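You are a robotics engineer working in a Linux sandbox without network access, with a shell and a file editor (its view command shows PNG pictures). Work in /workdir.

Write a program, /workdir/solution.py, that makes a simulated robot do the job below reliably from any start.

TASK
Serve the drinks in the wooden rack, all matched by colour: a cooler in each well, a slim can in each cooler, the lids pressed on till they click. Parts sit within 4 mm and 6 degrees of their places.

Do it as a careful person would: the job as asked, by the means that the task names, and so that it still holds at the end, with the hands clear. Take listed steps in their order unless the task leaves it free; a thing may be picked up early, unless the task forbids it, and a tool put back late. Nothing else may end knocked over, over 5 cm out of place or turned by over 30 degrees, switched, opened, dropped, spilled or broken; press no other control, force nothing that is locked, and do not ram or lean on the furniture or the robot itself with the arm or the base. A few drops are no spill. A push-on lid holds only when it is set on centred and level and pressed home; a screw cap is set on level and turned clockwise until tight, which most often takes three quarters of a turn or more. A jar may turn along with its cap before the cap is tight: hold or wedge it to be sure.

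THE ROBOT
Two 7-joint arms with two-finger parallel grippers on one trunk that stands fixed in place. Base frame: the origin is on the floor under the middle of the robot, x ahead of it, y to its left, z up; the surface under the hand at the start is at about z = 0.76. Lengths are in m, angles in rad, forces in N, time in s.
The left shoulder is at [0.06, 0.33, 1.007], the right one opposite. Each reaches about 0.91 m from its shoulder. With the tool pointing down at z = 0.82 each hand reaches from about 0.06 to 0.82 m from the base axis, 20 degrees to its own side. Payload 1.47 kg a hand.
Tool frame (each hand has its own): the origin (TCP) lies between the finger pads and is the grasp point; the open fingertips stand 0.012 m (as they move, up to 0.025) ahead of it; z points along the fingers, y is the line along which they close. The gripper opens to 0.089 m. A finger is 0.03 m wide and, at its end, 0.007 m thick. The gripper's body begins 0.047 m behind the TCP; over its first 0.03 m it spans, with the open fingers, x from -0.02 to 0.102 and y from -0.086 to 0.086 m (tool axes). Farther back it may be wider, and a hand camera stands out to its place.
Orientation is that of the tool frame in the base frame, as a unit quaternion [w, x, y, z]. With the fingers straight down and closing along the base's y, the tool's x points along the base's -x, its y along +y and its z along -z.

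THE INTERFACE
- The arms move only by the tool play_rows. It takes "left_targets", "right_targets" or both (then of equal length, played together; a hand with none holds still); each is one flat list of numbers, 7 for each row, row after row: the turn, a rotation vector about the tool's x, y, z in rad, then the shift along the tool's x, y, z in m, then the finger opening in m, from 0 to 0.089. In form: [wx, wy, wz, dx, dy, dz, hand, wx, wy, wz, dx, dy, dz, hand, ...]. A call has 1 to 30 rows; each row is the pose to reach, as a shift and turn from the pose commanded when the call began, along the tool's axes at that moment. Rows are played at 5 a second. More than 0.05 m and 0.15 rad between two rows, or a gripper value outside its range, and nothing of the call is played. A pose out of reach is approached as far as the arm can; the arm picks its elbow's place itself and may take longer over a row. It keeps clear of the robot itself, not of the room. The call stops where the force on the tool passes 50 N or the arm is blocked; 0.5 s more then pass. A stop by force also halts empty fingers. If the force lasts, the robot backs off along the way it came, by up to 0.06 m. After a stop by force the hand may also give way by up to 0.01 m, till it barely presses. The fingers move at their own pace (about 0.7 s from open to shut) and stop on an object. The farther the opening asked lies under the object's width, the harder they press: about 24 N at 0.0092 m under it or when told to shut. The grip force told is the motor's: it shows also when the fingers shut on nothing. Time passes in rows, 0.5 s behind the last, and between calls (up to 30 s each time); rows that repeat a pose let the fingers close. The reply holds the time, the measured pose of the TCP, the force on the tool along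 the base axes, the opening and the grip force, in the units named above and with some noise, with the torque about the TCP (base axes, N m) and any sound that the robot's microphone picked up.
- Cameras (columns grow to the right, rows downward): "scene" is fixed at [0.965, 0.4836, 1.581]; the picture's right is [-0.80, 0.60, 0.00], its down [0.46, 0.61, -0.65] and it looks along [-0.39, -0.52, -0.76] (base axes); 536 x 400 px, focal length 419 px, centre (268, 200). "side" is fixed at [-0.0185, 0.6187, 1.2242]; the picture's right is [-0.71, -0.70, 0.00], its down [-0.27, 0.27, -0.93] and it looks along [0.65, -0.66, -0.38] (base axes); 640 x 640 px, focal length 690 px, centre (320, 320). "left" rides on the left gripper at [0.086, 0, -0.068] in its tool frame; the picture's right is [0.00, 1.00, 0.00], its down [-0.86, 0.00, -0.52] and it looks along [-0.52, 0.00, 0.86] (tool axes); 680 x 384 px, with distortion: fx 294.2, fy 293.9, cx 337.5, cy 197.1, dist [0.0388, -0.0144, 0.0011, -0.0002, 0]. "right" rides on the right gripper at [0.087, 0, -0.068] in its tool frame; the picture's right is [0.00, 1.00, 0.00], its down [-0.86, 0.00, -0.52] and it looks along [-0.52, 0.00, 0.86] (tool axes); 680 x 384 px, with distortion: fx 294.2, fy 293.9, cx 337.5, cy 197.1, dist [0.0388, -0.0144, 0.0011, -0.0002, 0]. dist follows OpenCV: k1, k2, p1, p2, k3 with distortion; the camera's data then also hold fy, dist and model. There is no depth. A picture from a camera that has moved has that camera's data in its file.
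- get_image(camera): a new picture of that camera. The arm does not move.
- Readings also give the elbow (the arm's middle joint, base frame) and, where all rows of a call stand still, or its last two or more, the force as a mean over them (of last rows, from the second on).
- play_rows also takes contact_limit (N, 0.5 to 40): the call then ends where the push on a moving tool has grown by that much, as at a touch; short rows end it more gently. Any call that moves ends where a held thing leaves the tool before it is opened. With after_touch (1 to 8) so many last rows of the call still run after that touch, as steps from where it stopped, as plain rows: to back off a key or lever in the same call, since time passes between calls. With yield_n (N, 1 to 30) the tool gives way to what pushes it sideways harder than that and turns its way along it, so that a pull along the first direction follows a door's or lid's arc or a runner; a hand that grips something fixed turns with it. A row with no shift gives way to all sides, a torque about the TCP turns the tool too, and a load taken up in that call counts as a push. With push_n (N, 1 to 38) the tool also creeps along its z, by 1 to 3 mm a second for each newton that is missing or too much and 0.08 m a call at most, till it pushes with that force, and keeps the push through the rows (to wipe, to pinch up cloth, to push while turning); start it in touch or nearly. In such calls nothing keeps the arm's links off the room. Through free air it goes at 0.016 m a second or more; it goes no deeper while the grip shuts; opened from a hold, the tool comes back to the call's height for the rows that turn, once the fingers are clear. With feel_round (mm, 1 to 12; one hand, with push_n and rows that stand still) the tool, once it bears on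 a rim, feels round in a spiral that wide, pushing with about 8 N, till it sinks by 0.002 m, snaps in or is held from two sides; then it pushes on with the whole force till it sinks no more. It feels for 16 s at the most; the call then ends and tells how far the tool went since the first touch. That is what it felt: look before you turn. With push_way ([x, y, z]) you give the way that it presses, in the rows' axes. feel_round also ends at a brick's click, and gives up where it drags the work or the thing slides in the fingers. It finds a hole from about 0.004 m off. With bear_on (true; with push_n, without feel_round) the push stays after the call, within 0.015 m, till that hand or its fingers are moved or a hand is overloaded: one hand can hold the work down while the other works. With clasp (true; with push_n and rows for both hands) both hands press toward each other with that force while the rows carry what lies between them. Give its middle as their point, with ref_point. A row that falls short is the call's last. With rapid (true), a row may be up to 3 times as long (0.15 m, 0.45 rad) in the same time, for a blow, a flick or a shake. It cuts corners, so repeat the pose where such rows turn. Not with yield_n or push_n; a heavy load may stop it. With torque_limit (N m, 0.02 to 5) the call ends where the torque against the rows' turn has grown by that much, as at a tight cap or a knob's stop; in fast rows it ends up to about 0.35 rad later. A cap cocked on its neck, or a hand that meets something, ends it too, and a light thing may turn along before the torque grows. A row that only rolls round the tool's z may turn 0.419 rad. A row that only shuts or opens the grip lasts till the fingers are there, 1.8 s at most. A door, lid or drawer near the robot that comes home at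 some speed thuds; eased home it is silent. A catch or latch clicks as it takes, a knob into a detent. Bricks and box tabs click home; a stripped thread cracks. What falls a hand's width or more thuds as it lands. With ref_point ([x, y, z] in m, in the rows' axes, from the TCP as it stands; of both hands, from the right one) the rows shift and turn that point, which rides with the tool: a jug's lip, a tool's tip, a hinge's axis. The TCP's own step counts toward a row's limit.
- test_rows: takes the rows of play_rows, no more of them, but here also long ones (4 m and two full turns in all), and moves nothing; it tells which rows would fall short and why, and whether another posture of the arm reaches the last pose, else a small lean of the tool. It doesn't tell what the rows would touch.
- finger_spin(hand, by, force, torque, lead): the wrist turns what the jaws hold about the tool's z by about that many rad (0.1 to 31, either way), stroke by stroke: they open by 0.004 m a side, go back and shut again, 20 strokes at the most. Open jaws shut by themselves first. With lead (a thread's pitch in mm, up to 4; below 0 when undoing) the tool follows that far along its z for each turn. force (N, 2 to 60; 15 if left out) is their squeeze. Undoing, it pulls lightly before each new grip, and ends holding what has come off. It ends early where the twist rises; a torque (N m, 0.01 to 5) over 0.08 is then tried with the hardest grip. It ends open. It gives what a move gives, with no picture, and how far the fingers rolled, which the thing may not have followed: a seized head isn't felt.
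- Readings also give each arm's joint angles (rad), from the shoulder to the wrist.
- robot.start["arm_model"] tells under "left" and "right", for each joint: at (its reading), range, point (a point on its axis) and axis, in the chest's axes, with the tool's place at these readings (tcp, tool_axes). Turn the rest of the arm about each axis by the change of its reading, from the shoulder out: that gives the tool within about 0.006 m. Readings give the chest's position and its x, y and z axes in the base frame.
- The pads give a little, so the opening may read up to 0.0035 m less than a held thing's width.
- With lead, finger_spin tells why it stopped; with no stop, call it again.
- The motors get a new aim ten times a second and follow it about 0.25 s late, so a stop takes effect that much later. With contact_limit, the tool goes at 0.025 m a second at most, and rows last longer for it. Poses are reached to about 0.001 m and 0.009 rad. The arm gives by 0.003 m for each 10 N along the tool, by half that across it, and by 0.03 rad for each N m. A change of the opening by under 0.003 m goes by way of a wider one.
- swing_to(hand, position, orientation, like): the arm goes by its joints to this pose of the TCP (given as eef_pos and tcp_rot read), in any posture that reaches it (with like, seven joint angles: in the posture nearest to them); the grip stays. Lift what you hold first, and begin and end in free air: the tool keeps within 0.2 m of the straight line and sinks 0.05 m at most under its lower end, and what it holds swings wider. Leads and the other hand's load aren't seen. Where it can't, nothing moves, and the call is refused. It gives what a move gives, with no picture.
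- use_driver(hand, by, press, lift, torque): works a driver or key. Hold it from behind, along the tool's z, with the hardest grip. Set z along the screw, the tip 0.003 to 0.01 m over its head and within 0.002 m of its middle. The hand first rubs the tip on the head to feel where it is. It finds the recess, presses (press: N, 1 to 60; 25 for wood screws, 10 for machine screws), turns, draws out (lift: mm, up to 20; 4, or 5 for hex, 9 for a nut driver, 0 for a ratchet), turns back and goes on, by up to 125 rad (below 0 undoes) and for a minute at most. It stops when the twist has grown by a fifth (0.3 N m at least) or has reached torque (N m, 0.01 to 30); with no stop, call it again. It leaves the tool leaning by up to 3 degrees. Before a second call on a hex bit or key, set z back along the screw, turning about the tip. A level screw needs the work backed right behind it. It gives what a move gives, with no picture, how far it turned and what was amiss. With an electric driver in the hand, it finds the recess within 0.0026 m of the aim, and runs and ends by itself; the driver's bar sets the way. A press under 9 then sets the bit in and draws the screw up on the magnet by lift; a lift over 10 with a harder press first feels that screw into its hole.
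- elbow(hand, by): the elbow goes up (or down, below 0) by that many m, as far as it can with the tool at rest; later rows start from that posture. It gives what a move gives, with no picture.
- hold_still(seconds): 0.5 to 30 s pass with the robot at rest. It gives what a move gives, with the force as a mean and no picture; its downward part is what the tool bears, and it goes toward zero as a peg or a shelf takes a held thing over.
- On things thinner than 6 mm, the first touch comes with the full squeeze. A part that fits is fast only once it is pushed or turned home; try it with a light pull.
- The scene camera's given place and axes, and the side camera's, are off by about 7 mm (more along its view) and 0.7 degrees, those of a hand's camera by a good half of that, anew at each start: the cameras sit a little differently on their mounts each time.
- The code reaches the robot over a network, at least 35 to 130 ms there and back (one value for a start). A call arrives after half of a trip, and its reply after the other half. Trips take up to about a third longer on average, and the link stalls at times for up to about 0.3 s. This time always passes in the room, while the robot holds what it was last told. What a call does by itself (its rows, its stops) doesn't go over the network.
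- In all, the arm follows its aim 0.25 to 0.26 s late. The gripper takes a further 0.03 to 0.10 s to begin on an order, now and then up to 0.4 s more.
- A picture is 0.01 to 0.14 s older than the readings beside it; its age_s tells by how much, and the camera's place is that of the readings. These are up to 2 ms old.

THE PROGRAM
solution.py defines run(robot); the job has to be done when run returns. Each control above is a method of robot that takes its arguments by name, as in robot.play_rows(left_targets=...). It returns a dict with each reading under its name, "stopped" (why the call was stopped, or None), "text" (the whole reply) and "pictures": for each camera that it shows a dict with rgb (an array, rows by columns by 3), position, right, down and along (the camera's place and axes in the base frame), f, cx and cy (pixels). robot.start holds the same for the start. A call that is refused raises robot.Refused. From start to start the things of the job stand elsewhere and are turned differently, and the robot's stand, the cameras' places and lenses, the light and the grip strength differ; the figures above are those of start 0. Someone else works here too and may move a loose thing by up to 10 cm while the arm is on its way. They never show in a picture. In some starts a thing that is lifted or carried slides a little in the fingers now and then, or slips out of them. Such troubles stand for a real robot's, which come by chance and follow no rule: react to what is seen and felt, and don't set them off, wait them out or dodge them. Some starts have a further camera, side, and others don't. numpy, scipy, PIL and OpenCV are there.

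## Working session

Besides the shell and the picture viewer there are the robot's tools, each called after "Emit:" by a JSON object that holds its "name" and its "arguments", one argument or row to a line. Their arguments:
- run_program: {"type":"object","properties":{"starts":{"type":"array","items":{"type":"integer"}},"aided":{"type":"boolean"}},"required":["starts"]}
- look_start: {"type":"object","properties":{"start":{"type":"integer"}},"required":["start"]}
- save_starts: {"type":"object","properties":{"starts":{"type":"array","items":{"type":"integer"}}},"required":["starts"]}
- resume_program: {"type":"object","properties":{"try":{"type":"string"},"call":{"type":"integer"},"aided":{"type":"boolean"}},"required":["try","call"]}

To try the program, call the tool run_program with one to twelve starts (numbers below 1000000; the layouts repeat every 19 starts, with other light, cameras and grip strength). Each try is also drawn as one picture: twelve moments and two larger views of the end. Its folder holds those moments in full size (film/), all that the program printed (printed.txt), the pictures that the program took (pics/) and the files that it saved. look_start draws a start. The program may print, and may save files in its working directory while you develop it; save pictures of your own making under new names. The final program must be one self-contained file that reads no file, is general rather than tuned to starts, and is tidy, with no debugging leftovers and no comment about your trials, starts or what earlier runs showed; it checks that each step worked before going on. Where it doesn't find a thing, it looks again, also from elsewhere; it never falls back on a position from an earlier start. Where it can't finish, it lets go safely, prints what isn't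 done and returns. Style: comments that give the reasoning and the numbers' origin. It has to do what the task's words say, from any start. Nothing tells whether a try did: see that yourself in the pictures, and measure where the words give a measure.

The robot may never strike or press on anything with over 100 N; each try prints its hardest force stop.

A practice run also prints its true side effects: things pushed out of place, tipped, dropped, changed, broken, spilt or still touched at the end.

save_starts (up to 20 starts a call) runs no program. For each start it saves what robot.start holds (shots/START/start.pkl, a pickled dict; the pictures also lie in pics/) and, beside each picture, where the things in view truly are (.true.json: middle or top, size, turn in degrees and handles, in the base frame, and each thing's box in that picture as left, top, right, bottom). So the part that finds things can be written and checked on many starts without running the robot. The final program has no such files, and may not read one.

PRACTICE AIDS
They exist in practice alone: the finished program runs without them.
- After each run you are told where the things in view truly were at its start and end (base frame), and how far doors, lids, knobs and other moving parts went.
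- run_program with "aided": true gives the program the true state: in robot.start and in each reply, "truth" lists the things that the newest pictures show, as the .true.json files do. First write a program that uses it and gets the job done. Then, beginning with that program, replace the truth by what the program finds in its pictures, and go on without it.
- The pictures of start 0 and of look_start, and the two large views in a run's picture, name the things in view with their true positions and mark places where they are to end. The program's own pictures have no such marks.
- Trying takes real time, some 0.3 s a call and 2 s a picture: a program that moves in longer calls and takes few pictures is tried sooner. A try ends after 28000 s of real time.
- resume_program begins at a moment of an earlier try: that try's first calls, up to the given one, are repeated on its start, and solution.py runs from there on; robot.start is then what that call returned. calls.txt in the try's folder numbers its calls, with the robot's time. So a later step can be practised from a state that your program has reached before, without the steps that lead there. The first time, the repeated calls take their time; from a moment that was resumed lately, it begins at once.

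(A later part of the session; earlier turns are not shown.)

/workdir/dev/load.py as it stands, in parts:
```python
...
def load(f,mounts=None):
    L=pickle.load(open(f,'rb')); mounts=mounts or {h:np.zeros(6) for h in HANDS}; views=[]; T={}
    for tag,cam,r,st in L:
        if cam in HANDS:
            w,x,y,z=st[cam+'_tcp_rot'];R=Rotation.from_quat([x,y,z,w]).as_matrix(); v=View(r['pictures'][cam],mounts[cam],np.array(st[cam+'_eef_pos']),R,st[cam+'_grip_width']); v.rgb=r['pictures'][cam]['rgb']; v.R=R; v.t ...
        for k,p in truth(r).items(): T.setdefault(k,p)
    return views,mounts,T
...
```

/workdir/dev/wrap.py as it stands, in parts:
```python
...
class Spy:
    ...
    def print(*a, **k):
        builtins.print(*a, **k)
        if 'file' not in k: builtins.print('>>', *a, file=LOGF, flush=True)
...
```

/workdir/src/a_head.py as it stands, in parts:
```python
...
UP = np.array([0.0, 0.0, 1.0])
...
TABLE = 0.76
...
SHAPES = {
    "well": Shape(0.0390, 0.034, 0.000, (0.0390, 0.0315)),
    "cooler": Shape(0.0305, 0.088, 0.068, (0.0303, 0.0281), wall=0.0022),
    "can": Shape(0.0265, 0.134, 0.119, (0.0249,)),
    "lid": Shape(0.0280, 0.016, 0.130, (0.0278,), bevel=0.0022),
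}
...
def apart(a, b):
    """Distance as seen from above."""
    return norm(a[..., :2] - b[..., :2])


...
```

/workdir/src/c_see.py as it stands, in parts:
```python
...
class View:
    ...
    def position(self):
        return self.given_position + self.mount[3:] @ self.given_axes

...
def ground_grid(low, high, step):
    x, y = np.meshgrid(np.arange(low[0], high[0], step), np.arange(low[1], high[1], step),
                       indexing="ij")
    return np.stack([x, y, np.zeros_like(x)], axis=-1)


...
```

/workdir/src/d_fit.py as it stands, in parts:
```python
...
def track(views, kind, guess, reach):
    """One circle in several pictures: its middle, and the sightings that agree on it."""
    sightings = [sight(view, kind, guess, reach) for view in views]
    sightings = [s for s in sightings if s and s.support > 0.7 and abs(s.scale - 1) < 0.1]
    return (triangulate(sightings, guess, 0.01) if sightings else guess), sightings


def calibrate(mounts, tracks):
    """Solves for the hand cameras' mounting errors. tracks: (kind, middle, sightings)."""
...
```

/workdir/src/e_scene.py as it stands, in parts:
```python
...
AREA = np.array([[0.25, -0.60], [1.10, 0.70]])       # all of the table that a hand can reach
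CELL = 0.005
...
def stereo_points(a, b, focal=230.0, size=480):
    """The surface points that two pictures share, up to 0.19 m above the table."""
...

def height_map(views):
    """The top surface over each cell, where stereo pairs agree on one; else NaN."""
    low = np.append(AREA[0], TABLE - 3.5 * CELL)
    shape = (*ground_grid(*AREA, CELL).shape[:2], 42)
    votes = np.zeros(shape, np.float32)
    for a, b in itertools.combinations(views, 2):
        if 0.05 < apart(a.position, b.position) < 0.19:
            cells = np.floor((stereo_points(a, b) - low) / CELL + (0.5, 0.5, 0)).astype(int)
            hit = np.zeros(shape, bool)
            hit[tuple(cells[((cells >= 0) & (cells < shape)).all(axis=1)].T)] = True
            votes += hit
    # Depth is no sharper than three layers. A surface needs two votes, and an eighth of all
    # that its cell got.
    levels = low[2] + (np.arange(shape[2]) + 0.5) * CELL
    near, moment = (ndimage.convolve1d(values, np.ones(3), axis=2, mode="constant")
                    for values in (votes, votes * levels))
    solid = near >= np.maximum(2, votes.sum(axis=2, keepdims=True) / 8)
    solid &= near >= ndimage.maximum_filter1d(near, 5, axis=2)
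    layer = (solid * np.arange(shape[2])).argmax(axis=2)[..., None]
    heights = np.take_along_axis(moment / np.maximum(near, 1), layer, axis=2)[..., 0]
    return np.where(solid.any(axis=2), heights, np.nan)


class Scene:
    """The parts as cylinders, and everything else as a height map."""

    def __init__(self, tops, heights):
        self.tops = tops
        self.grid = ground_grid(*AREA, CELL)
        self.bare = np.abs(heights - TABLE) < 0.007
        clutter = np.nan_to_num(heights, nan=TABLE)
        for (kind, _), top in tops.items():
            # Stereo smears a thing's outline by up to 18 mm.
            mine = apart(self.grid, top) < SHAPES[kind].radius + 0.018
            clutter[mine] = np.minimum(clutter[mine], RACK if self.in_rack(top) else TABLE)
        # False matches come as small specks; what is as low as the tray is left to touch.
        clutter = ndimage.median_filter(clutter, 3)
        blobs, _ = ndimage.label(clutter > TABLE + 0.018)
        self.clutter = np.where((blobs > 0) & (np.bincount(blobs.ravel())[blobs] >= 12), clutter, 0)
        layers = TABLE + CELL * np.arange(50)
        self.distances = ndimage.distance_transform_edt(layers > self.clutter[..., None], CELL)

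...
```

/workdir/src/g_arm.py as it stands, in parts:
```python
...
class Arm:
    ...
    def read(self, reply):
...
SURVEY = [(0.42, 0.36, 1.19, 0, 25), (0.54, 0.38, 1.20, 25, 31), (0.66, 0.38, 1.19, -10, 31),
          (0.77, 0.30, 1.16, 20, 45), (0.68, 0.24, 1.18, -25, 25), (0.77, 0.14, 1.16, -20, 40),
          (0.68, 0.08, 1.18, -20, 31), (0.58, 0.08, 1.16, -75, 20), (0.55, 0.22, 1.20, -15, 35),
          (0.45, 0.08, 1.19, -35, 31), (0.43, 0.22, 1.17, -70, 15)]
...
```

```bash
cd /workdir; cat src/z_job.py; cat dev/load.py dev/an.py dev/t10.py dev/lg.sh dev/mont.py
```

```text
# ---------------------------------------------------------------- handling

TRAVEL = RACK + SHAPES["lid"].seated + 0.05      # an empty hand passes over every part at this height


class SceneChanged(Trouble):
    """Things no longer stand as the last survey showed them."""


def locate(view, kind, top, reach):
    """One picture's measure of a top that is thought to be near `top`, or None."""
    circle = top - SHAPES[kind].bevel * UP
    found = sight(view, kind, circle, reach)
    return found if found and found.support > 0.4 and abs(found.scale - 1) < 0.06 else None


def in_plain_view(view, scene, key):
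    """Whether nearly all of a thing's top lies in the picture, with nothing before it."""
    rim = scene.tops[key] + (SHAPES[key[0]].radius + 0.003) * level(np.linspace(0, 2 * np.pi, 16, endpoint=False))
    rays = rim[:, None] + np.linspace(0.05, 0.8, 30)[:, None] * (view.position - rim)[:, None]
    free = scene.without(key).clearance(rays).min(axis=1) > 0.002
    steep = unit(view.position - scene.tops[key])[2] > 0.7
    return steep and np.mean(free & (view.labels_at(rim[None])[0] != UNSEEN)) > 0.9


class Job:
    def __init__(self, robot):
        self.arms = {hand: Arm(robot, hand) for hand in SIDE}
        self.scene = None
        self.calibrated = False

    def survey(self):
        views = survey_views(list(self.arms.values()))
        if not self.calibrated:
            calibrate_on(views, [arm.mount for arm in self.arms.values()])
            self.calibrated = True
        self.scene = Scene(find_things(views), height_map(views))

    def go_over(self, arm, pose):
        """Brings the empty hand over everything to this pose's place, and stays high."""
        z = clear_height(self.scene, arm.hand, [arm.aim, pose], OPEN, max(TRAVEL, pose[2]))
        arm.move(at_height(arm.aim, max(z, arm.aim[2])), at_height(pose, z))

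    def look_down(self, arm, top, pose):
        """A picture from straight above a top, where an error in its height does not shift it."""
        look = np.array([*top[:2], max(TRAVEL, top[2] + 0.07), pose[3], max(pose[4], 0.3)])
        self.go_over(arm, shifted(look, -across(camera_offset(look), UP)))
        return arm.look()

    def pick(self, arm, plan):
        """Takes the part up. Returns the grip as it really came about."""
        kind, scene = plan.key[0], self.scene
        view = self.look_down(arm, scene.tops[plan.key], plan.pick)
        for key in scene.tops:
            if not scene.in_rack(scene.tops[key]) and (key == plan.key or in_plain_view(view, scene, key)):
                if not locate(view, key[0], scene.tops[key], 0.005):
                    raise SceneChanged(f"the {name(key)} is not where it stood")
        found = locate(view, kind, scene.tops[plan.key], 0.005)
        top = scene.tops[plan.key] = at_height(found.centre, scene.tops[plan.key][2])
        say('hover',plan.key,'err',(top-TRUE(plan.key))*1000,'sup %.2f scale %.3f'%(found.support,found.scale),plan.hand,'tilt %.0f'%np.degrees(plan.grip.tilt),'cost %.1f'%plan.cost)  #DEV
        pose = plan.grip.pose(top, plan.pick[3])
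        arm.opening = plan.grip.opening
        self.go_over(arm, pose)
        if not arm.creep(pose, 5, step=0.008):
            raise SceneChanged(f"the hand touched something on its way to the {name(plan.key)}")
        arm.look()
        if apart(TRUE(plan.key),top)>0.004: raise SceneChanged('moved (truth)')  #DEV
        arm.set_opening(plan.grip.width - 0.012)
        if abs(arm.width - plan.grip.width + 0.001) > 0.004:
            raise SceneChanged(f"the fingers did not close on the {name(plan.key)}")
        offset = top - arm.pose[:3]
        return Grip(kind, arm.pose[4], offset @ level(arm.pose[3]), offset[2], 0)

    def sighting_pose(self, grip, key, pose):
        """Set back from the place so that the seat shows beyond the held part."""
        below = BELOW[key[0]], key[1]
        held, radius = SHAPES[grip.kind], SHAPES[below[0]].radius + 0.008
        camera = camera_offset(pose)
        lead = camera @ level(pose[3])
        edge, over = grip.ahead + held.radius - lead, camera[2] - grip.depth
        drop = pose[2] + camera[2] - self.scene.tops[below][2]
        nearest = drop * max(edge / over, edge / (over + held.height)) + radius
        # The picture's upper border lies 2 degrees beyond the line of the fingers.
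        beyond = max(nearest, min(0, drop * np.tan(grip.tilt + 0.035) - radius))
        return shifted(pose, (grip.ahead - lead - beyond) * level(pose[3]))

    def carry(self, arm, plan, grip):
        """Brings the part over its goal. Returns the pose at which it will stand there."""
        kind, colour = plan.key
        scene = self.scene.without(plan.key)
        place = grip.pose(plan.grip.top(plan.place), plan.place[3])
        z = place[2] + 0.025 + (insertion_depth(kind) if plan.to_seat else 0)
        for _ in range(2):
            look = self.sighting_pose(grip, plan.key, at_height(place, z)) if plan.to_seat else place
            z = clear_height(scene, arm.hand, [arm.pose, look, place], grip.width, max(z, arm.pose[2] + 0.03), grip)
        arm.move(at_height(arm.aim, z), at_height(look, z), step=0.03)
        view = arm.look()
        if plan.to_seat:
            below = BELOW[kind], colour
            view.hide(grip.top(arm.pose) + np.vstack([SHAPES[kind].radius * level(np.linspace(0, 6, 20)) - h * UP
                                                      for h in (0, SHAPES[kind].height)]))
            found = locate(view, below[0], scene.tops[below], 0.005)
            if not found:
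                raise SceneChanged(f"the {name(below)} is not where it stood")
            say('seat',below,'moved',(found.centre-scene.tops[below])*1000,'err',(found.centre-TRUE(below))*1000,'sup %.2f scale %.3f'%(found.support,found.scale))  #DEV
            self.scene.tops[below] = found.centre
            place = grip.pose(self.scene.seat(kind, colour), place[3])
            arm.move(at_height(place, z), step=0.03)
        return place

    def insert(self, arm, kind, place):
        """Lowers the part into its seat, or presses a lid on till it clicks."""
        mouth = insertion_depth(kind)
        if arm.creep(shifted(place, (mouth + 0.004) * UP), 4, step=0.008):
            arm.creep(shifted(place, -0.005 * UP), 10, step=0.002 if kind == "lid" else 0.004)
        say('inserted',(arm.pose-place)*1000)  #DEV
        for _ in range(2):
            if arm.pose[2] - place[2] < 0.0025:
                return
            arm.push(12, feel_round=4)
            say('felt',(arm.pose-place)*1000)  #DEV

    def let_go(self, arm, grip):
        arm.set_opening(grip.opening)
        arm.creep(shifted(arm.aim, (grip.depth + 0.032) * UP), 8)

    def transfer(self, plan):
        arm, kind = self.arms[plan.hand], plan.key[0]
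        for other in self.arms.values():
            if other is not arm:
                other.rest()
        grip = self.pick(arm, plan)
        place = self.carry(arm, plan, grip)
        if plan.to_seat:
            self.insert(arm, kind, place)
        else:
            arm.creep(shifted(place, -0.004 * UP), 3)
        top = grip.top(at_height(arm.pose, place[2]))
        self.let_go(arm, grip)
        self.scene.tops[plan.key] = top
        found = locate(self.look_down(arm, top, place), kind, top, 0.005)
        if not found:
            raise SceneChanged(f"the {name(plan.key)} is not where it was put")
        say('placed',plan.key,'off',(found.centre-top)*1000,'by size %.1f'%((found.height_by_size()-found.centre[2])*1000),'true',TRUE(plan.key)*1000,'sup %.2f'%found.support)  #DEV
        self.scene.tops[plan.key] = at_height(found.centre, top[2])

    def serve(self):
        for arm in self.arms.values():
            arm.unwind()
        self.survey()
        say('found',len(self.scene.tops))  #DEV
        troubles = 0
        for _ in range(30):
            keys = [[(kind, colour) for colour in COLOURS if not self.scene.is_placed(kind, colour)] for kind in BELOW]
            keys = next((k for k in keys if k), None)
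            if not keys:
                break
            if any(key not in self.scene.tops for key in keys):
                print('missing', [key for key in keys if key not in self.scene.tops]); SPY.get_image(camera='scene')
                break
            plan = choose_transfer(self.scene, keys)
            try:
                self.transfer(plan)
            except Trouble as trouble:
                print(str(trouble)[:90])
                troubles += 1
                arm = self.arms[plan.hand]
                arm.look()
                say('TRUTH',SPY.T[plan.key])
                if troubles > 4: break
                arm.set_opening(plan.grip.opening)
                arm.creep(at_height(arm.aim, max(arm.aim[2], TRAVEL)), 8, step=0.01)
                arm.opening = OPEN
                self.survey()
        for arm in self.arms.values():
            arm.rest()


def run(robot):
    Job(robot).serve()
import pickle, glob, sys, time, numpy as np
np.set_printoptions(precision=2, suppress=True, linewidth=200)
exec(''.join(open(f).read() for f in sorted(glob.glob('/workdir/src/[a-y]_*.py'))),globals())
HANDS=tuple(SIDE)
def load(f,mounts=None):
    L=pickle.load(open(f,'rb')); mounts=mounts or {h:np.zeros(6) for h in HANDS}; views=[]; T={}
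    for tag,cam,r,st in L:
        if cam in HANDS:
            w,x,y,z=st[cam+'_tcp_rot'];R=Rotation.from_quat([x,y,z,w]).as_matrix(); v=View(r['pictures'][cam],mounts[cam],np.array(st[cam+'_eef_pos']),R,st[cam+'_grip_width']); v.rgb=r['pictures'][cam]['rgb']; v.R=R; v.tcp=np.array(st[cam+'_eef_pos']); v.full=r.get('truth'); v.tag=tag; v.hand=cam; v.truth=truth(r); v.st=st; views.append(v)
        for k,p in truth(r).items(): T.setdefault(k,p)
    return views,mounts,T
def truth(r):
    T={}
    for t in r.get('truth',[]):
        if 'foot_top_z' not in t: continue
        n=t['name'].split();p=np.r_[t['centre'][:2],t['foot_top_z'][1]]
        if n[0]=='slim': T['can',n[1]]=p
        elif n[-1] in('cooler','lid'): T[n[-1],n[0]]=p
        elif n[-1]=='rack':
            Rz=turn([0,0,np.radians(t['yaw']+90)])
            for c,o in dict(red=(-1,1),green=(1,1),blue=(1,-1),yellow=(-1,-1)).items(): T['well',c]=p+Rz@np.r_[o,0]*0.048
    return T
import re,sys,glob,numpy as np
np.set_printoptions(precision=1,suppress=True,linewidth=220)
def vec(s): return np.array([float(x) for x in s.split()])
for f in sorted(glob.glob(f'runs/{sys.argv[1]}*/log.txt')):
    L=open(f).read().split('\n'); print('==',f,L[-2]); cur=None; out=[]
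    for l in L:
        m=re.match(r"hover \('(\w+)', '(\w+)'\) err \[([^]]*)\].* (left|right) tilt (\S+)",l)
        if m: cur=f'{m[2]} {m[1]}'; first=None; out.append(f'\n {m[2][0]}{m[1][:2]} {m[4][0]}{m[5]}'); continue
        if l.startswith('>>'): out.append(' !'+l[3:60])
        if l.startswith('TRUTH'): out.append(re.sub(r"'(name|size|box)': (\[[^]]*\]|'[^']*'),? ?",'',l))
        if cur is None: continue
        m=re.search(r"g(\S+)/(\d+) .*\["+cur+r" rel \[([^]]*)\] tilt (\d+)",l)
        if m and int(m[2])>10:
            r=np.r_[vec(m[3]),int(m[4])]
            if first is None: first=r
            elif np.abs(r-first).max()>2.2: out.append(f' slid@{l.split()[0]}{r-first}'); first=r
        if 'snap' in l: out.append(' SNAP')
        m=re.match(r"(inserted|felt) \[([^]]*)\]",l)
        if m: out.append(f' {m[1][0]}{vec(m[2])[2]:.1f}')
    print(''.join(out).replace('\n',' |'))
from load import *
outs=[]
def col(H,lo,hi):
    im=cv2.applyColorMap(np.clip(np.nan_to_num(H-lo)/(hi-lo)*255,0,255).astype(np.uint8),cv2.COLORMAP_TURBO); im[~(H>0)]=0
    return cv2.resize(im[::-1,::-1],None,fx=1.7,fy=1.7,interpolation=0)
for f in sys.argv[1:]:
    views,mounts,T=load(f'runs/{f}/log.pkl'); views=views[:2*len(SURVEY)]
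    calibrate(list(mounts.values()),[(k[0],*track(views,k[0],p-SHAPES[k[0]].bevel*UP,0.008)) for k,p in T.items()])
    H=height_map(views); sc=Scene(T,H); pickle.dump((T,H),open(f'runs/{f}/scene.pkl','wb'))
    outs.append(np.hstack([col(H,0.74,0.93),col(sc.clutter,0.74,0.93),col(H,0.752,0.776)]))
cv2.imwrite('dev/a.png',np.vstack(outs))
#!/bin/bash
# lg.sh run from-pattern count
sed -e 's/ e[01]\.[0-9]* q\[[^]]*\]//' -e 's/  */ /g' -e "s/{'contact_limit': \([0-9.]*\)}/lim\1/" -e "s/, 'push_way': \[[^]]*\]//" -e 's/np.float64//g' -e 's/array//' -e "s/[()']//g" runs/$1/log.txt | grep -v "^ e " | grep -A${3:-20} -m1 -E "$2" | cut -c1-${4:-300}
import pickle, sys, numpy as np, cv2
# mont.py run i j k ... : montage of logged pictures (gamma lifted); crop with C=1
import os
L=pickle.load(open(f'/workdir/runs/{sys.argv[1]}/log.pkl','rb'))
ims=[]
for i in map(int,sys.argv[2:]):
    tag,cam,r,st=L[i]; im=r['pictures'][cam]['rgb']
    im=im[:,120:560] if cam in('left','right') and os.environ.get('C') else im
    W=440 if os.environ.get('C') else 680
    out=np.zeros((384,W,3),np.uint8); im=im[:384,:W]; out[:im.shape[0],:im.shape[1]]=((im/255.)**0.65*255)
    cv2.putText(out,f'{i} {cam}',(5,15),0,0.5,(255,255,255)); ims.append(out)
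n=3 if os.environ.get('C') else 2
while len(ims)%n: ims.append(ims[0]*0)
cv2.imwrite('/workdir/dev/a.png',np.vstack([np.hstack(ims[i:i+n]) for i in range(0,len(ims),n)])[...,::-1])
```

```bash
cd /workdir; ls runs/010_start41 runs/010_start41/film; python3 dev/an.py 010; cat runs/010_start41/printed.txt | head -30; nproc
```

```text
runs/010_start41:
calls.txt
film
film.png
log.pkl
log.txt
pics
printed.txt
scene.pkl
solution.py

runs/010_start41/film:
00_0s.png
01_26s.png
02_51s.png
03_110s.png
04_138s.png
05_177s.png
06_249s.png
07_319s.png
08_398s.png
09_506s.png
10_627s.png
11_745s.png
== runs/010_start41/log.txt real time 1154 cpu 70
 | gco r20 !moved (truth)TRUTH {'centre': [0.618, 0.086, 0.809], 'yaw': -93.0, 'tilt': 0, 'foot_top_z': [0.765, 0.853]} | yco r20 i-0.4 | rco l35 i0.1 | gco r47 i15.8 f-0.5 | bco l47 | bco r20 i0.2 | gca r20 slid@189[ 0.6 -0.7 -6.6 -1. ] i6.4 f5.8 f5.4 | bca r20 i0.0 | yca r10 i-0.4 | rca r10 i-0.1 | gli r16 SNAP i-0.0 | bli r23 SNAP i0.2 | rli r23 SNAP i0.5 | yli l23 | yli r8 slid@317[-0.6 -0.1 -0.7 -6. ] i1.7
== runs/010_start42/log.txt real time 914 cpu 74
 | gco l28 i-0.2 | rco l10 i-0.2 | yco l20 i-0.3 | bco l35 i-0.2 | gca l28 i-0.0 | yca l20 i-0.1 | rca l10 i-0.1 | bca r35 i-0.4 | gli l23 SNAP i-0.1 | rli l8 SNAP i-0.2 | yli l23 SNAP i0.1 | bli l37 !moved (truth)TRUTH {'centre': [0.586, 0.407, 0.773], 'yaw': -92.0, 'tilt': 0, 'foot_top_z': [0.765, 0.781]} | bli l37 SNAP i-0.2
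== runs/010_start43/log.txt real time 1102 cpu 73
 | gco r20 i0.8 | bco r42 i0.8 | rco r10 i0.5 | yco l42 i15.9 slid@105[0.3 0.2 1.1 3. ] f0.4 | bca r20 i0.6 | gca r28 i0.6 | rca r10 i0.6 | yca r10 i0.6 | gli r23 SNAP i1.1 | bli r30 SNAP i1.3 | rli l30 SNAP i0.6 | yli l-9 | yli r8 !the hand touched something on its way to the yellow lidTRUTH {'centre': [0.489, 0.0, 0.774], 'yaw': -71.0, 'tilt': 14, 'foot_top_z': [0.758, 0.79]} | yli r8 slid@297[ 0.2  0.8  0.  -7. ] i4.5 f-1.0 | yli r8 slid@313[-0.2  0.6  0.5 -6. ] SNAP i-2.5
== runs/010_start44/log.txt real time 1189 cpu 96
 | bco r10 !the hand touched something on its way to the blue coolerTRUTH {'centre': [0.72, -0.029, 0.809], 'yaw': -92.0, 'tilt': 0, 'foot_top_z': [0.765, 0.853]} | bco r10 i-0.4 | gco r28 i-0.3 | rco r10 i-0.5 | yco r42 i-0.4 | gca r20 i0.0 | bca r20 i-0.2 | yca r10 i0.1 | rca r10 i-0.7 | gli r16 SNAP i0.1 | bli r23 SNAP i0.2 | rli r30 SNAP i0.1 | yli l0 !the hand touched something on its way to the yellow lidTRUTH {'centre': [0.747, 0.195, 0.773], 'yaw': -90.0, 'tilt': 0, 'foot_top_z': [0.765, 0.781]} | yli l16 | yli r8 SNAP i0.1
== runs/010_start45/log.txt real time 1204 cpu 69
 | gco r20 i-0.5 | rco l20 i15.4 slid@75[-0.7 -1.1  1.1  4. ] f0.4 | bco r47 i-0.1 | yco r28 i15.5 f-0.7 | gca r20 slid@120[ 0.4  0.6 -5.5  0. ] i5.2 f5.0 f4.5 | bca r20 !the right hand was stopped in row 9 (right hand): the helTRUTH {'centre': [0.656, 0.07, 0.832], 'yaw': -76.0, 'tilt': 0, 'foot_top_z': [0.765, 0.899]} | bca r20 i-0.1 | yca r10 i-0.1 | rca r10 i1.2 | gli r16 slid@236[-0.5 -0.7 -6.6  0. ] SNAP i6.2 f5.7 f5.3 | bli r30 slid@258[-0.6  0.4  0.7  4. ] i-0.4 | rli l23 slid@273[ 0.3 -0.6 -2.8  0. ] SNAP i2.7 f2.2 | yli l37 SNAP i-0.4
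== runs/010_start46/log.txt real time 751 cpu 43
 | bco r10 i-0.2 | gco r20 i15.5 f-0.2 | rco r10 i-0.4 | yco r20 i14.8 slid@105[ 1.5  1.1 -0.2  3. ] f1.0 | gca r20 i0.5 | bca r20 i-0.3 | yca r10 i0.1 | rca r10 i-0.3 | gli r16 SNAP i-0.4 | bli r23 SNAP i-0.5 | rli r30 SNAP i-0.4 | yli r37 SNAP i-0.4
moved (truth)
2
```

View /workdir/start0/pics/000_scene.png

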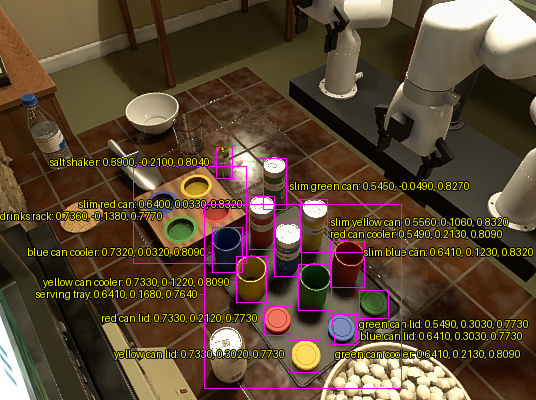

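```bash
cd /workdir; time python3 dev/t10.py 010_start43 010_start44 010_start41; python3 -c "
import cv2; print(cv2.imread('dev/a.png').shape)"
```

```text
(873, 1326, 3)
real	0m25.784s
user	0m25.226s
sys	0m2.802s
```

View /workdir/dev/a.png

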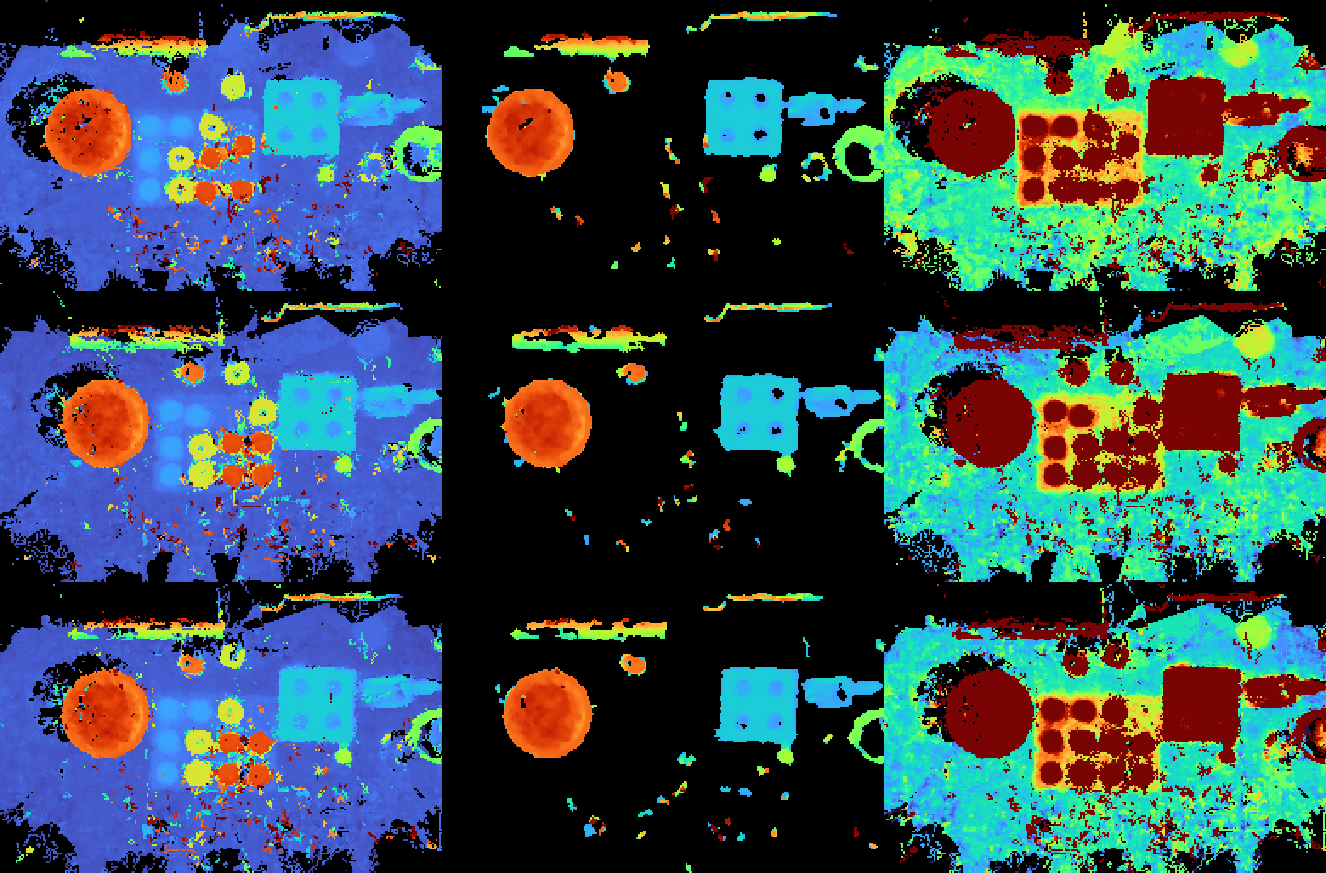

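```bash
cd /workdir; python3 - <<'EOF'
import re
s=open('src/e_scene.py').read()
old=s[s.index('def height_map(views):'):s.index('class Scene:')]
new='''def height_map(views):
    """The top surface over each cell, where stereo pairs agree on one; else NaN."""
    low = np.append(AREA[0], TABLE - 3.5 * CELL)
    shape = (*ground_grid(*AREA, CELL).shape[:2], 42)
    levels = low[2] + (np.arange(shape[2]) + 0.5) * CELL

    def filled(points):
        cells = np.floor((points - low) / CELL + (0.5, 0.5, 0)).astype(int)
        hit = np.zeros(shape, bool)
        hit[tuple(cells[((cells >= 0) & (cells < shape)).all(axis=1)].T)] = True
        return hit

    votes, passes = np.zeros((2, *shape), np.float32)
    for a, b in itertools.combinations(views, 2):
        if 0.05 < apart(a.position, b.position) < 0.19:
            points = stereo_points(a, b)
            votes += filled(points)
            # Whatever was seen, the way to it is empty up to its last 20 mm.
            rays = points[::5] - a.position
            shares = (levels[:, None] - a.position[2]) / rays[:, 2]
            passes += filled(a.position + (shares[..., None] * rays)[levels[:, None] > points[::5, 2] + 0.02])
    # Depth is no sharper than three layers. A surface needs two votes, and more than the
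    # number of pairs that see through it.
    near, moment = (ndimage.convolve1d(values, np.ones(3), axis=2, mode="constant")
                    for values in (votes, votes * levels))
    solid = (near >= np.maximum(2, PASS*passes)) & (near >= ndimage.maximum_filter1d(near, 5, axis=2))
    layer = (solid * np.arange(shape[2])).argmax(axis=2)[..., None]
    heights = np.take_along_axis(moment / np.maximum(near, 1), layer, axis=2)[..., 0]
    return np.where(solid.any(axis=2), heights, np.nan)
PASS=1.0


'''
s=s.replace(old,new); open('src/e_scene.py','w').write(s)
EOF
time python3 dev/t10.py 010_start43 010_start44 010_start41
```

```text
real	0m29.131s
user	0m29.045s
sys	0m2.306s
```

View /workdir/dev/a.png

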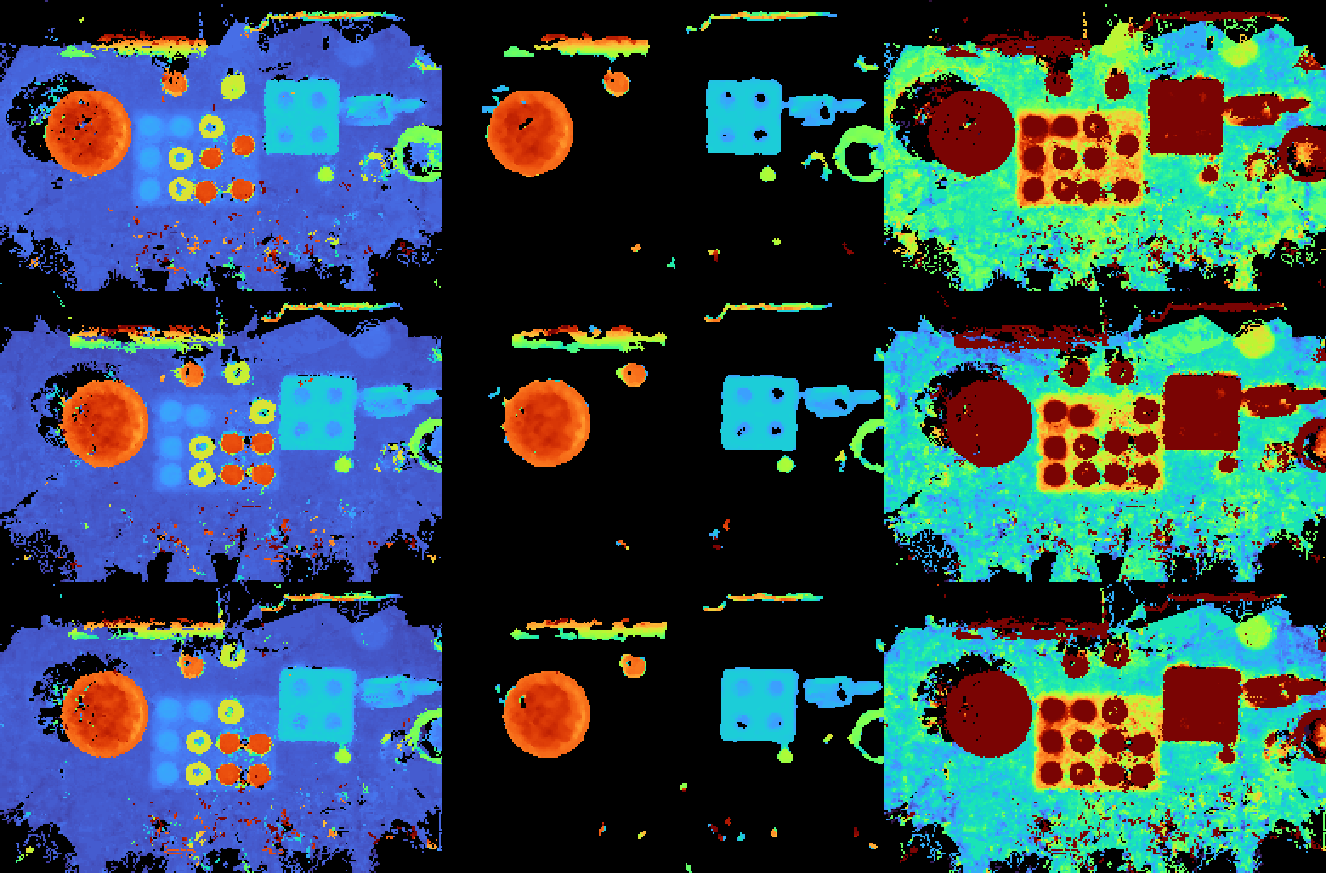

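```bash
cd /workdir; cp src/e_scene.py /tmp/e.py; python3 - <<'EOF'
s=open('src/e_scene.py').read()
s=s.replace("    return np.where(solid.any(axis=2), heights, np.nan)\nPASS","    global NEAR; NEAR=np.take_along_axis(near,layer,axis=2)[...,0]\n    return np.where(solid.any(axis=2), heights, np.nan)\nPASS")
open('src/e_scene.py','w').write(s)
EOF
cat > dev/t11.py <<'EOF'
from load import *
import load as Ld
for f in sys.argv[1:]:
    views,mounts,T=load(f'runs/{f}/log.pkl'); views=views[:2*len(SURVEY)]
    calibrate(list(mounts.values()),[(k[0],*track(views,k[0],p-SHAPES[k[0]].bevel*UP,0.008)) for k,p in T.items()])
    H=height_map(views); sc=Scene(T,H); N=Ld.NEAR
    b,n=ndimage.label(sc.clutter>0)
    print(f,' '.join('(%.2f,%.2f,%.2f n%d v%.1f)'%(*sc.grid[b==i][:,:2].mean(0),sc.clutter[b==i].max(),(b==i).sum(),N[b==i].mean()) for i in range(1,n+1) if (b==i).sum()<150))
EOF
python3 dev/t11.py 010_start43 010_start44 010_start41 010_start45 010_start42 010_start46 008_start29 008_start34; cp /tmp/e.py src/e_scene.py
```

```text
010_start43 (0.33,0.02,0.82 n17 v1.9) (0.36,-0.10,0.93 n26 v2.2) (0.37,-0.49,0.95 n17 v1.5) (0.37,0.13,0.88 n19 v2.4) (0.39,-0.29,0.85 n14 v2.4) (0.59,-0.26,0.84 n62 v10.3) (0.60,-0.43,0.86 n38 v3.4) (0.64,-0.39,0.85 n55 v3.6) (0.84,0.53,0.79 n25 v1.8) (0.91,-0.55,0.86 n66 v3.1) (0.95,0.48,0.84 n72 v3.1) (1.02,-0.03,0.83 n19 v2.4)
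010_start44 (0.35,-0.11,0.94 n12 v2.2) (0.36,0.17,0.93 n20 v3.0) (0.39,-0.10,0.93 n22 v2.9) (0.42,-0.14,0.91 n17 v2.2) (0.59,-0.31,0.84 n78 v9.3) (0.61,-0.48,0.86 n43 v2.6) (0.80,0.54,0.80 n19 v2.2) (0.92,-0.59,0.83 n40 v2.6)
010_start41 (0.26,-0.03,0.82 n14 v2.2) (0.33,-0.57,0.88 n14 v1.6) (0.35,-0.18,0.81 n17 v2.6) (0.35,-0.12,0.94 n15 v2.2) (0.36,0.11,0.87 n15 v2.5) (0.37,-0.52,0.94 n15 v1.9) (0.37,-0.28,0.88 n19 v2.4) (0.38,0.23,0.93 n16 v2.4) (0.38,-0.10,0.94 n20 v2.3) (0.40,-0.14,0.92 n12 v2.0) (0.50,-0.01,0.94 n16 v2.2) (0.64,-0.44,0.85 n19 v2.5) (0.79,0.53,0.81 n12 v2.2) (0.92,-0.59,0.84 n33 v2.4) (0.95,0.46,0.85 n57 v3.9) (1.03,-0.11,0.88 n39 v2.2)
010_start45 (0.28,0.12,0.87 n27 v3.3) (0.30,-0.09,0.90 n62 v2.4) (0.32,-0.04,0.83 n12 v2.8) (0.35,-0.12,0.93 n19 v2.3) (0.37,-0.49,0.95 n20 v2.1) (0.37,-0.08,0.80 n27 v2.9) (0.39,-0.28,0.86 n21 v2.1) (0.43,-0.18,0.93 n15 v2.7) (0.44,-0.13,0.89 n12 v5.2) (0.60,-0.43,0.86 n35 v3.1) (0.63,-0.38,0.94 n39 v3.0) (0.91,-0.54,0.87 n62 v3.0) (0.95,0.48,0.84 n86 v2.8) (1.03,-0.08,0.87 n19 v2.2)
010_start42 (0.28,0.11,0.88 n53 v2.6) (0.33,0.02,0.79 n12 v1.9) (0.34,0.06,0.81 n13 v2.6) (0.40,0.15,0.92 n12 v3.1) (0.40,0.28,0.95 n19 v2.4) (0.44,0.31,0.88 n13 v2.7) (0.59,-0.11,0.84 n54 v14.3) (0.60,-0.28,0.83 n22 v3.4) (0.63,0.63,0.90 n20 v1.5) (0.67,0.59,0.84 n14 v1.9) (0.67,0.69,0.82 n17 v2.6) (0.71,0.68,0.81 n22 v1.5) (0.80,0.66,0.89 n22 v1.5) (0.81,0.62,0.89 n26 v2.0) (0.91,-0.52,0.80 n16 v2.6) (1.03,0.09,0.80 n13 v2.8)
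010_start46 (0.28,0.11,0.86 n20 v2.8) (0.32,-0.57,0.88 n15 v2.3) (0.35,-0.12,0.95 n24 v2.5) (0.35,0.21,0.94 n17 v2.5) (0.36,-0.51,0.94 n18 v1.7) (0.36,-0.28,0.88 n13 v3.2) (0.38,-0.10,0.94 n19 v2.7) (0.41,-0.04,0.94 n14 v2.9) (0.44,0.03,0.92 n13 v3.8) (0.48,-0.19,0.78 n12 v4.5) (0.62,-0.48,0.86 n20 v2.8) (0.65,-0.45,0.83 n13 v2.9) (0.79,0.53,0.81 n23 v1.3) (0.91,-0.58,0.83 n39 v2.3) (0.95,0.46,0.84 n49 v3.4) (0.98,0.43,0.87 n15 v1.9) (0.99,0.36,0.94 n24 v1.9) (1.03,-0.10,0.89 n40 v2.3)
008_start29 (0.28,0.12,0.87 n19 v2.6) (0.33,-0.57,0.90 n16 v1.9) (0.35,-0.17,0.91 n17 v2.8) (0.35,-0.14,0.94 n18 v2.6) (0.38,-0.11,0.95 n40 v2.5) (0.35,0.17,0.92 n17 v3.1) (0.37,-0.51,0.94 n16 v2.0) (0.36,-0.28,0.88 n16 v2.2) (0.37,0.03,0.81 n13 v2.6) (0.42,-0.14,0.92 n13 v2.6) (0.46,-0.32,0.88 n26 v2.0) (0.59,-0.31,0.84 n67 v9.4) (0.63,-0.48,0.86 n16 v2.1) (0.64,-0.43,0.85 n13 v3.3) (0.91,-0.59,0.83 n33 v2.8) (0.95,0.45,0.87 n75 v3.2) (0.98,0.39,0.94 n49 v1.8)
008_start34 (0.35,-0.29,0.79 n12 v2.3) (0.38,-0.08,0.90 n12 v2.6) (0.38,0.02,0.94 n18 v2.1) (0.40,-0.30,0.86 n13 v2.1) (0.40,-0.23,0.94 n14 v2.2) (0.58,-0.33,0.89 n17 v4.5) (0.59,-0.21,0.84 n66 v8.7) (0.60,-0.39,0.85 n18 v3.2) (0.63,-0.33,0.85 n48 v3.3) (0.91,-0.50,0.84 n69 v3.9) (0.94,0.47,0.83 n64 v3.3)
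```

```bash
cd /workdir; python3 - <<'EOF'
s=open('src/e_scene.py').read()
s=s.replace('''    # Depth is no sharper than three layers. A surface needs two votes, and more than the
    # number of pairs that see through it.
''','''    # Depth is no sharper than three layers. A surface needs as many votes as there are pairs
    # that see through it, and two at least. The hand's moving shadow gives false matches in
    # mid-air, so it takes four where something lower shows in the same cell.
''')
s=s.replace('''    solid = (near >= np.maximum(2, PASS*passes)) & (near >= ndimage.maximum_filter1d(near, 5, axis=2))
''','''    afloat = ndimage.shift(votes.cumsum(axis=2), (0, 0, 5), order=0) > 0
    solid = (near >= np.maximum(2 + 2 * afloat, passes)) & (near >= ndimage.maximum_filter1d(near, 5, axis=2))
''').replace("PASS=1.0\n","").replace(">= 12), clutter",">= 25), clutter")
open('src/e_scene.py','w').write(s)
EOF
python3 dev/t10.py 010_start45 010_start44 010_start42
```

```text
(no output)
```

View /workdir/dev/a.png

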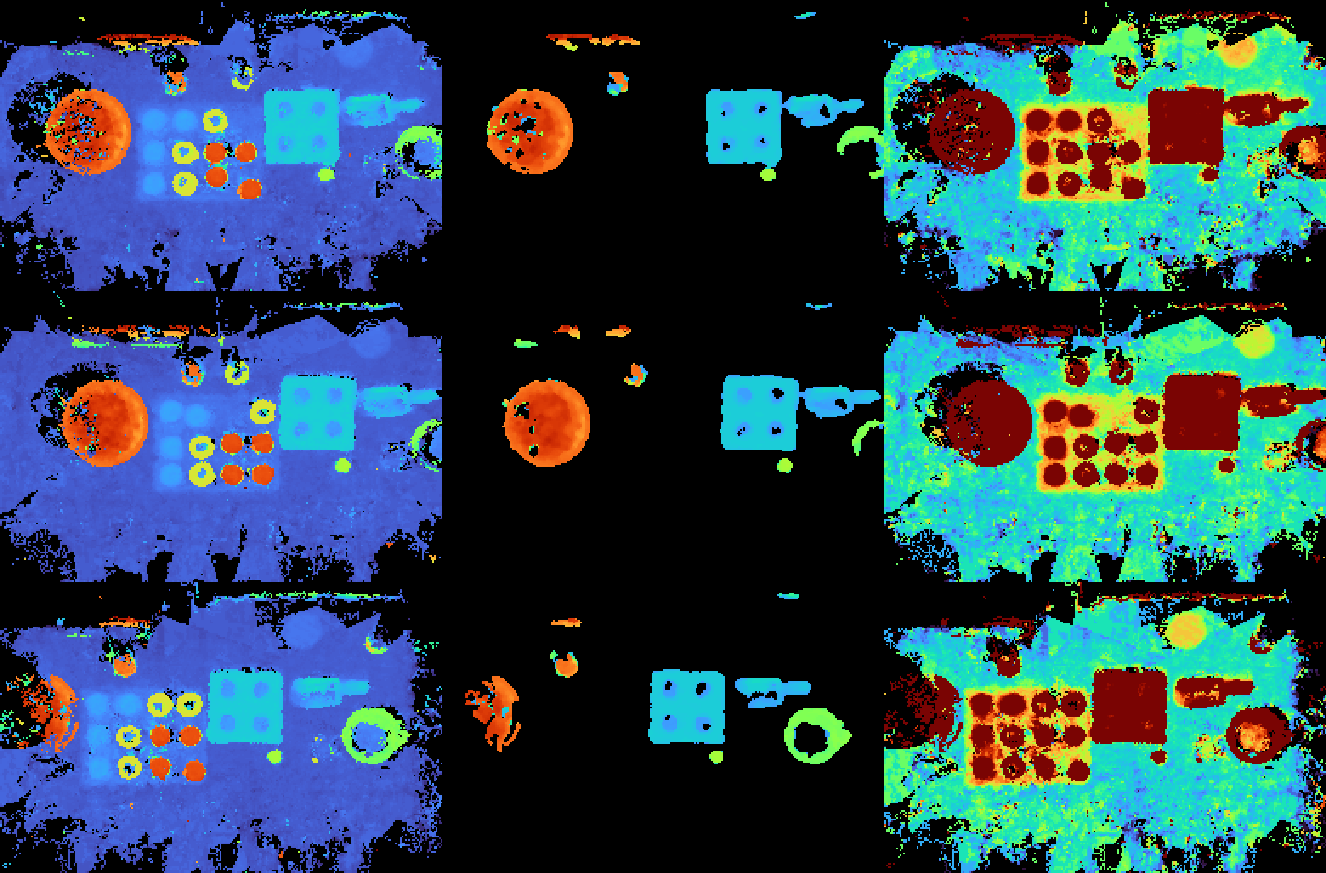

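```bash
cd /workdir; python3 - <<'EOF'
s=open('src/e_scene.py').read()
a=s.index("    # Depth is no sharper than three layers."); b=s.index("class Scene:")
s=s[:a]+'''    # Depth is no sharper than three layers. A surface needs two votes, and as many as there
    # are pairs that see through it.
    near, moment = (ndimage.convolve1d(values, np.ones(3), axis=2, mode="constant")
                    for values in (votes, votes * levels))
    solid = (near >= np.maximum(2, passes)) & (near >= ndimage.maximum_filter1d(near, 5, axis=2))
    layer = (solid * np.arange(shape[2])).argmax(axis=2)[..., None]
    near, moment = (np.take_along_axis(values, layer, axis=2)[..., 0] for values in (near, moment))
    heights = np.where(solid.any(axis=2), moment / np.maximum(near, 1), np.nan)
    # The hand's moving shadow gives false matches in mid-air. A real thing gets more votes
    # than they do, or hides the table under it.
    return heights, (near >= 4) | (votes[..., levels < TABLE + 0.01].sum(axis=2) == 0)


'''+s[b:]
s=s.replace('"""The top surface over each cell, where stereo pairs agree on one; else NaN."""','"""The top surface over each cell (NaN where none shows), and whether it can be trusted."""')
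s=s.replace("def __init__(self, tops, heights):","def __init__(self, tops, heights, trusted):")
s=s.replace("""        self.clutter = np.where((blobs > 0) & (np.bincount(blobs.ravel())[blobs] >= 25), clutter, 0)
""","""        real = (blobs > 0) & (np.bincount(blobs.ravel(), trusted.ravel())[blobs] >= 20)
        self.clutter = np.where(real, clutter, 0)
""")
open('src/e_scene.py','w').write(s)
s=open('dev/t10.py').read()
s=s.replace("H=height_map(views); sc=Scene(T,H); pickle.dump((T,H)","H,F=height_map(views); sc=Scene(T,H,F); pickle.dump((T,H,F)")
open('dev/t10.py','w').write(s)
EOF
python3 dev/t10.py 010_start45 010_start44 010_start42
```

```text
(no output)
```

View /workdir/dev/a.png

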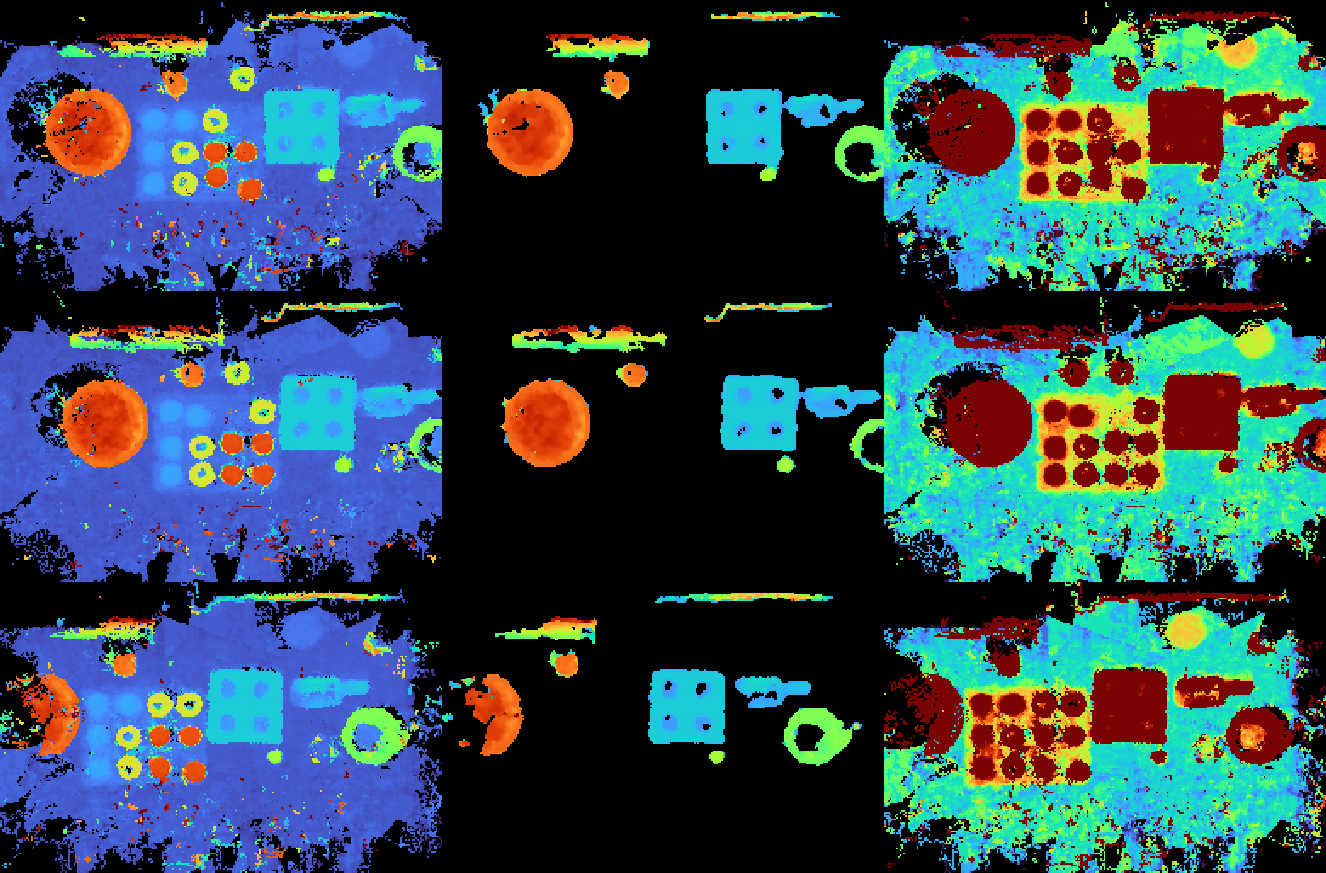

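```bash
cd /workdir; grep -E "pic|hover" runs/010_start41/log.txt | sed -n 23,80p | awk '{printf "%s ", ($2=="pic")?$3:"\n"$2$3$NF$(NF-2)}'; C=1 python3 dev/mont.py 010_start41 23 47 55 67 71 83
```

```text
22 
('cooler','green')1.820 23 24 25 26 27 28 29 30 31 32 33 34 35 36 37 38 39 40 41 42 43 44 45 46 47 
('cooler','yellow')1.720 48 49 50 51 
('cooler','red')2.435 52 53 54 55 
('cooler','green')11.147 56 57 58 59 
('cooler','blue')10.947 60 61 62 63 
('cooler','blue')1.320 64 65 66 67 
('can','green')0.920 68 69 70 71 
('can','blue')1.320 
```

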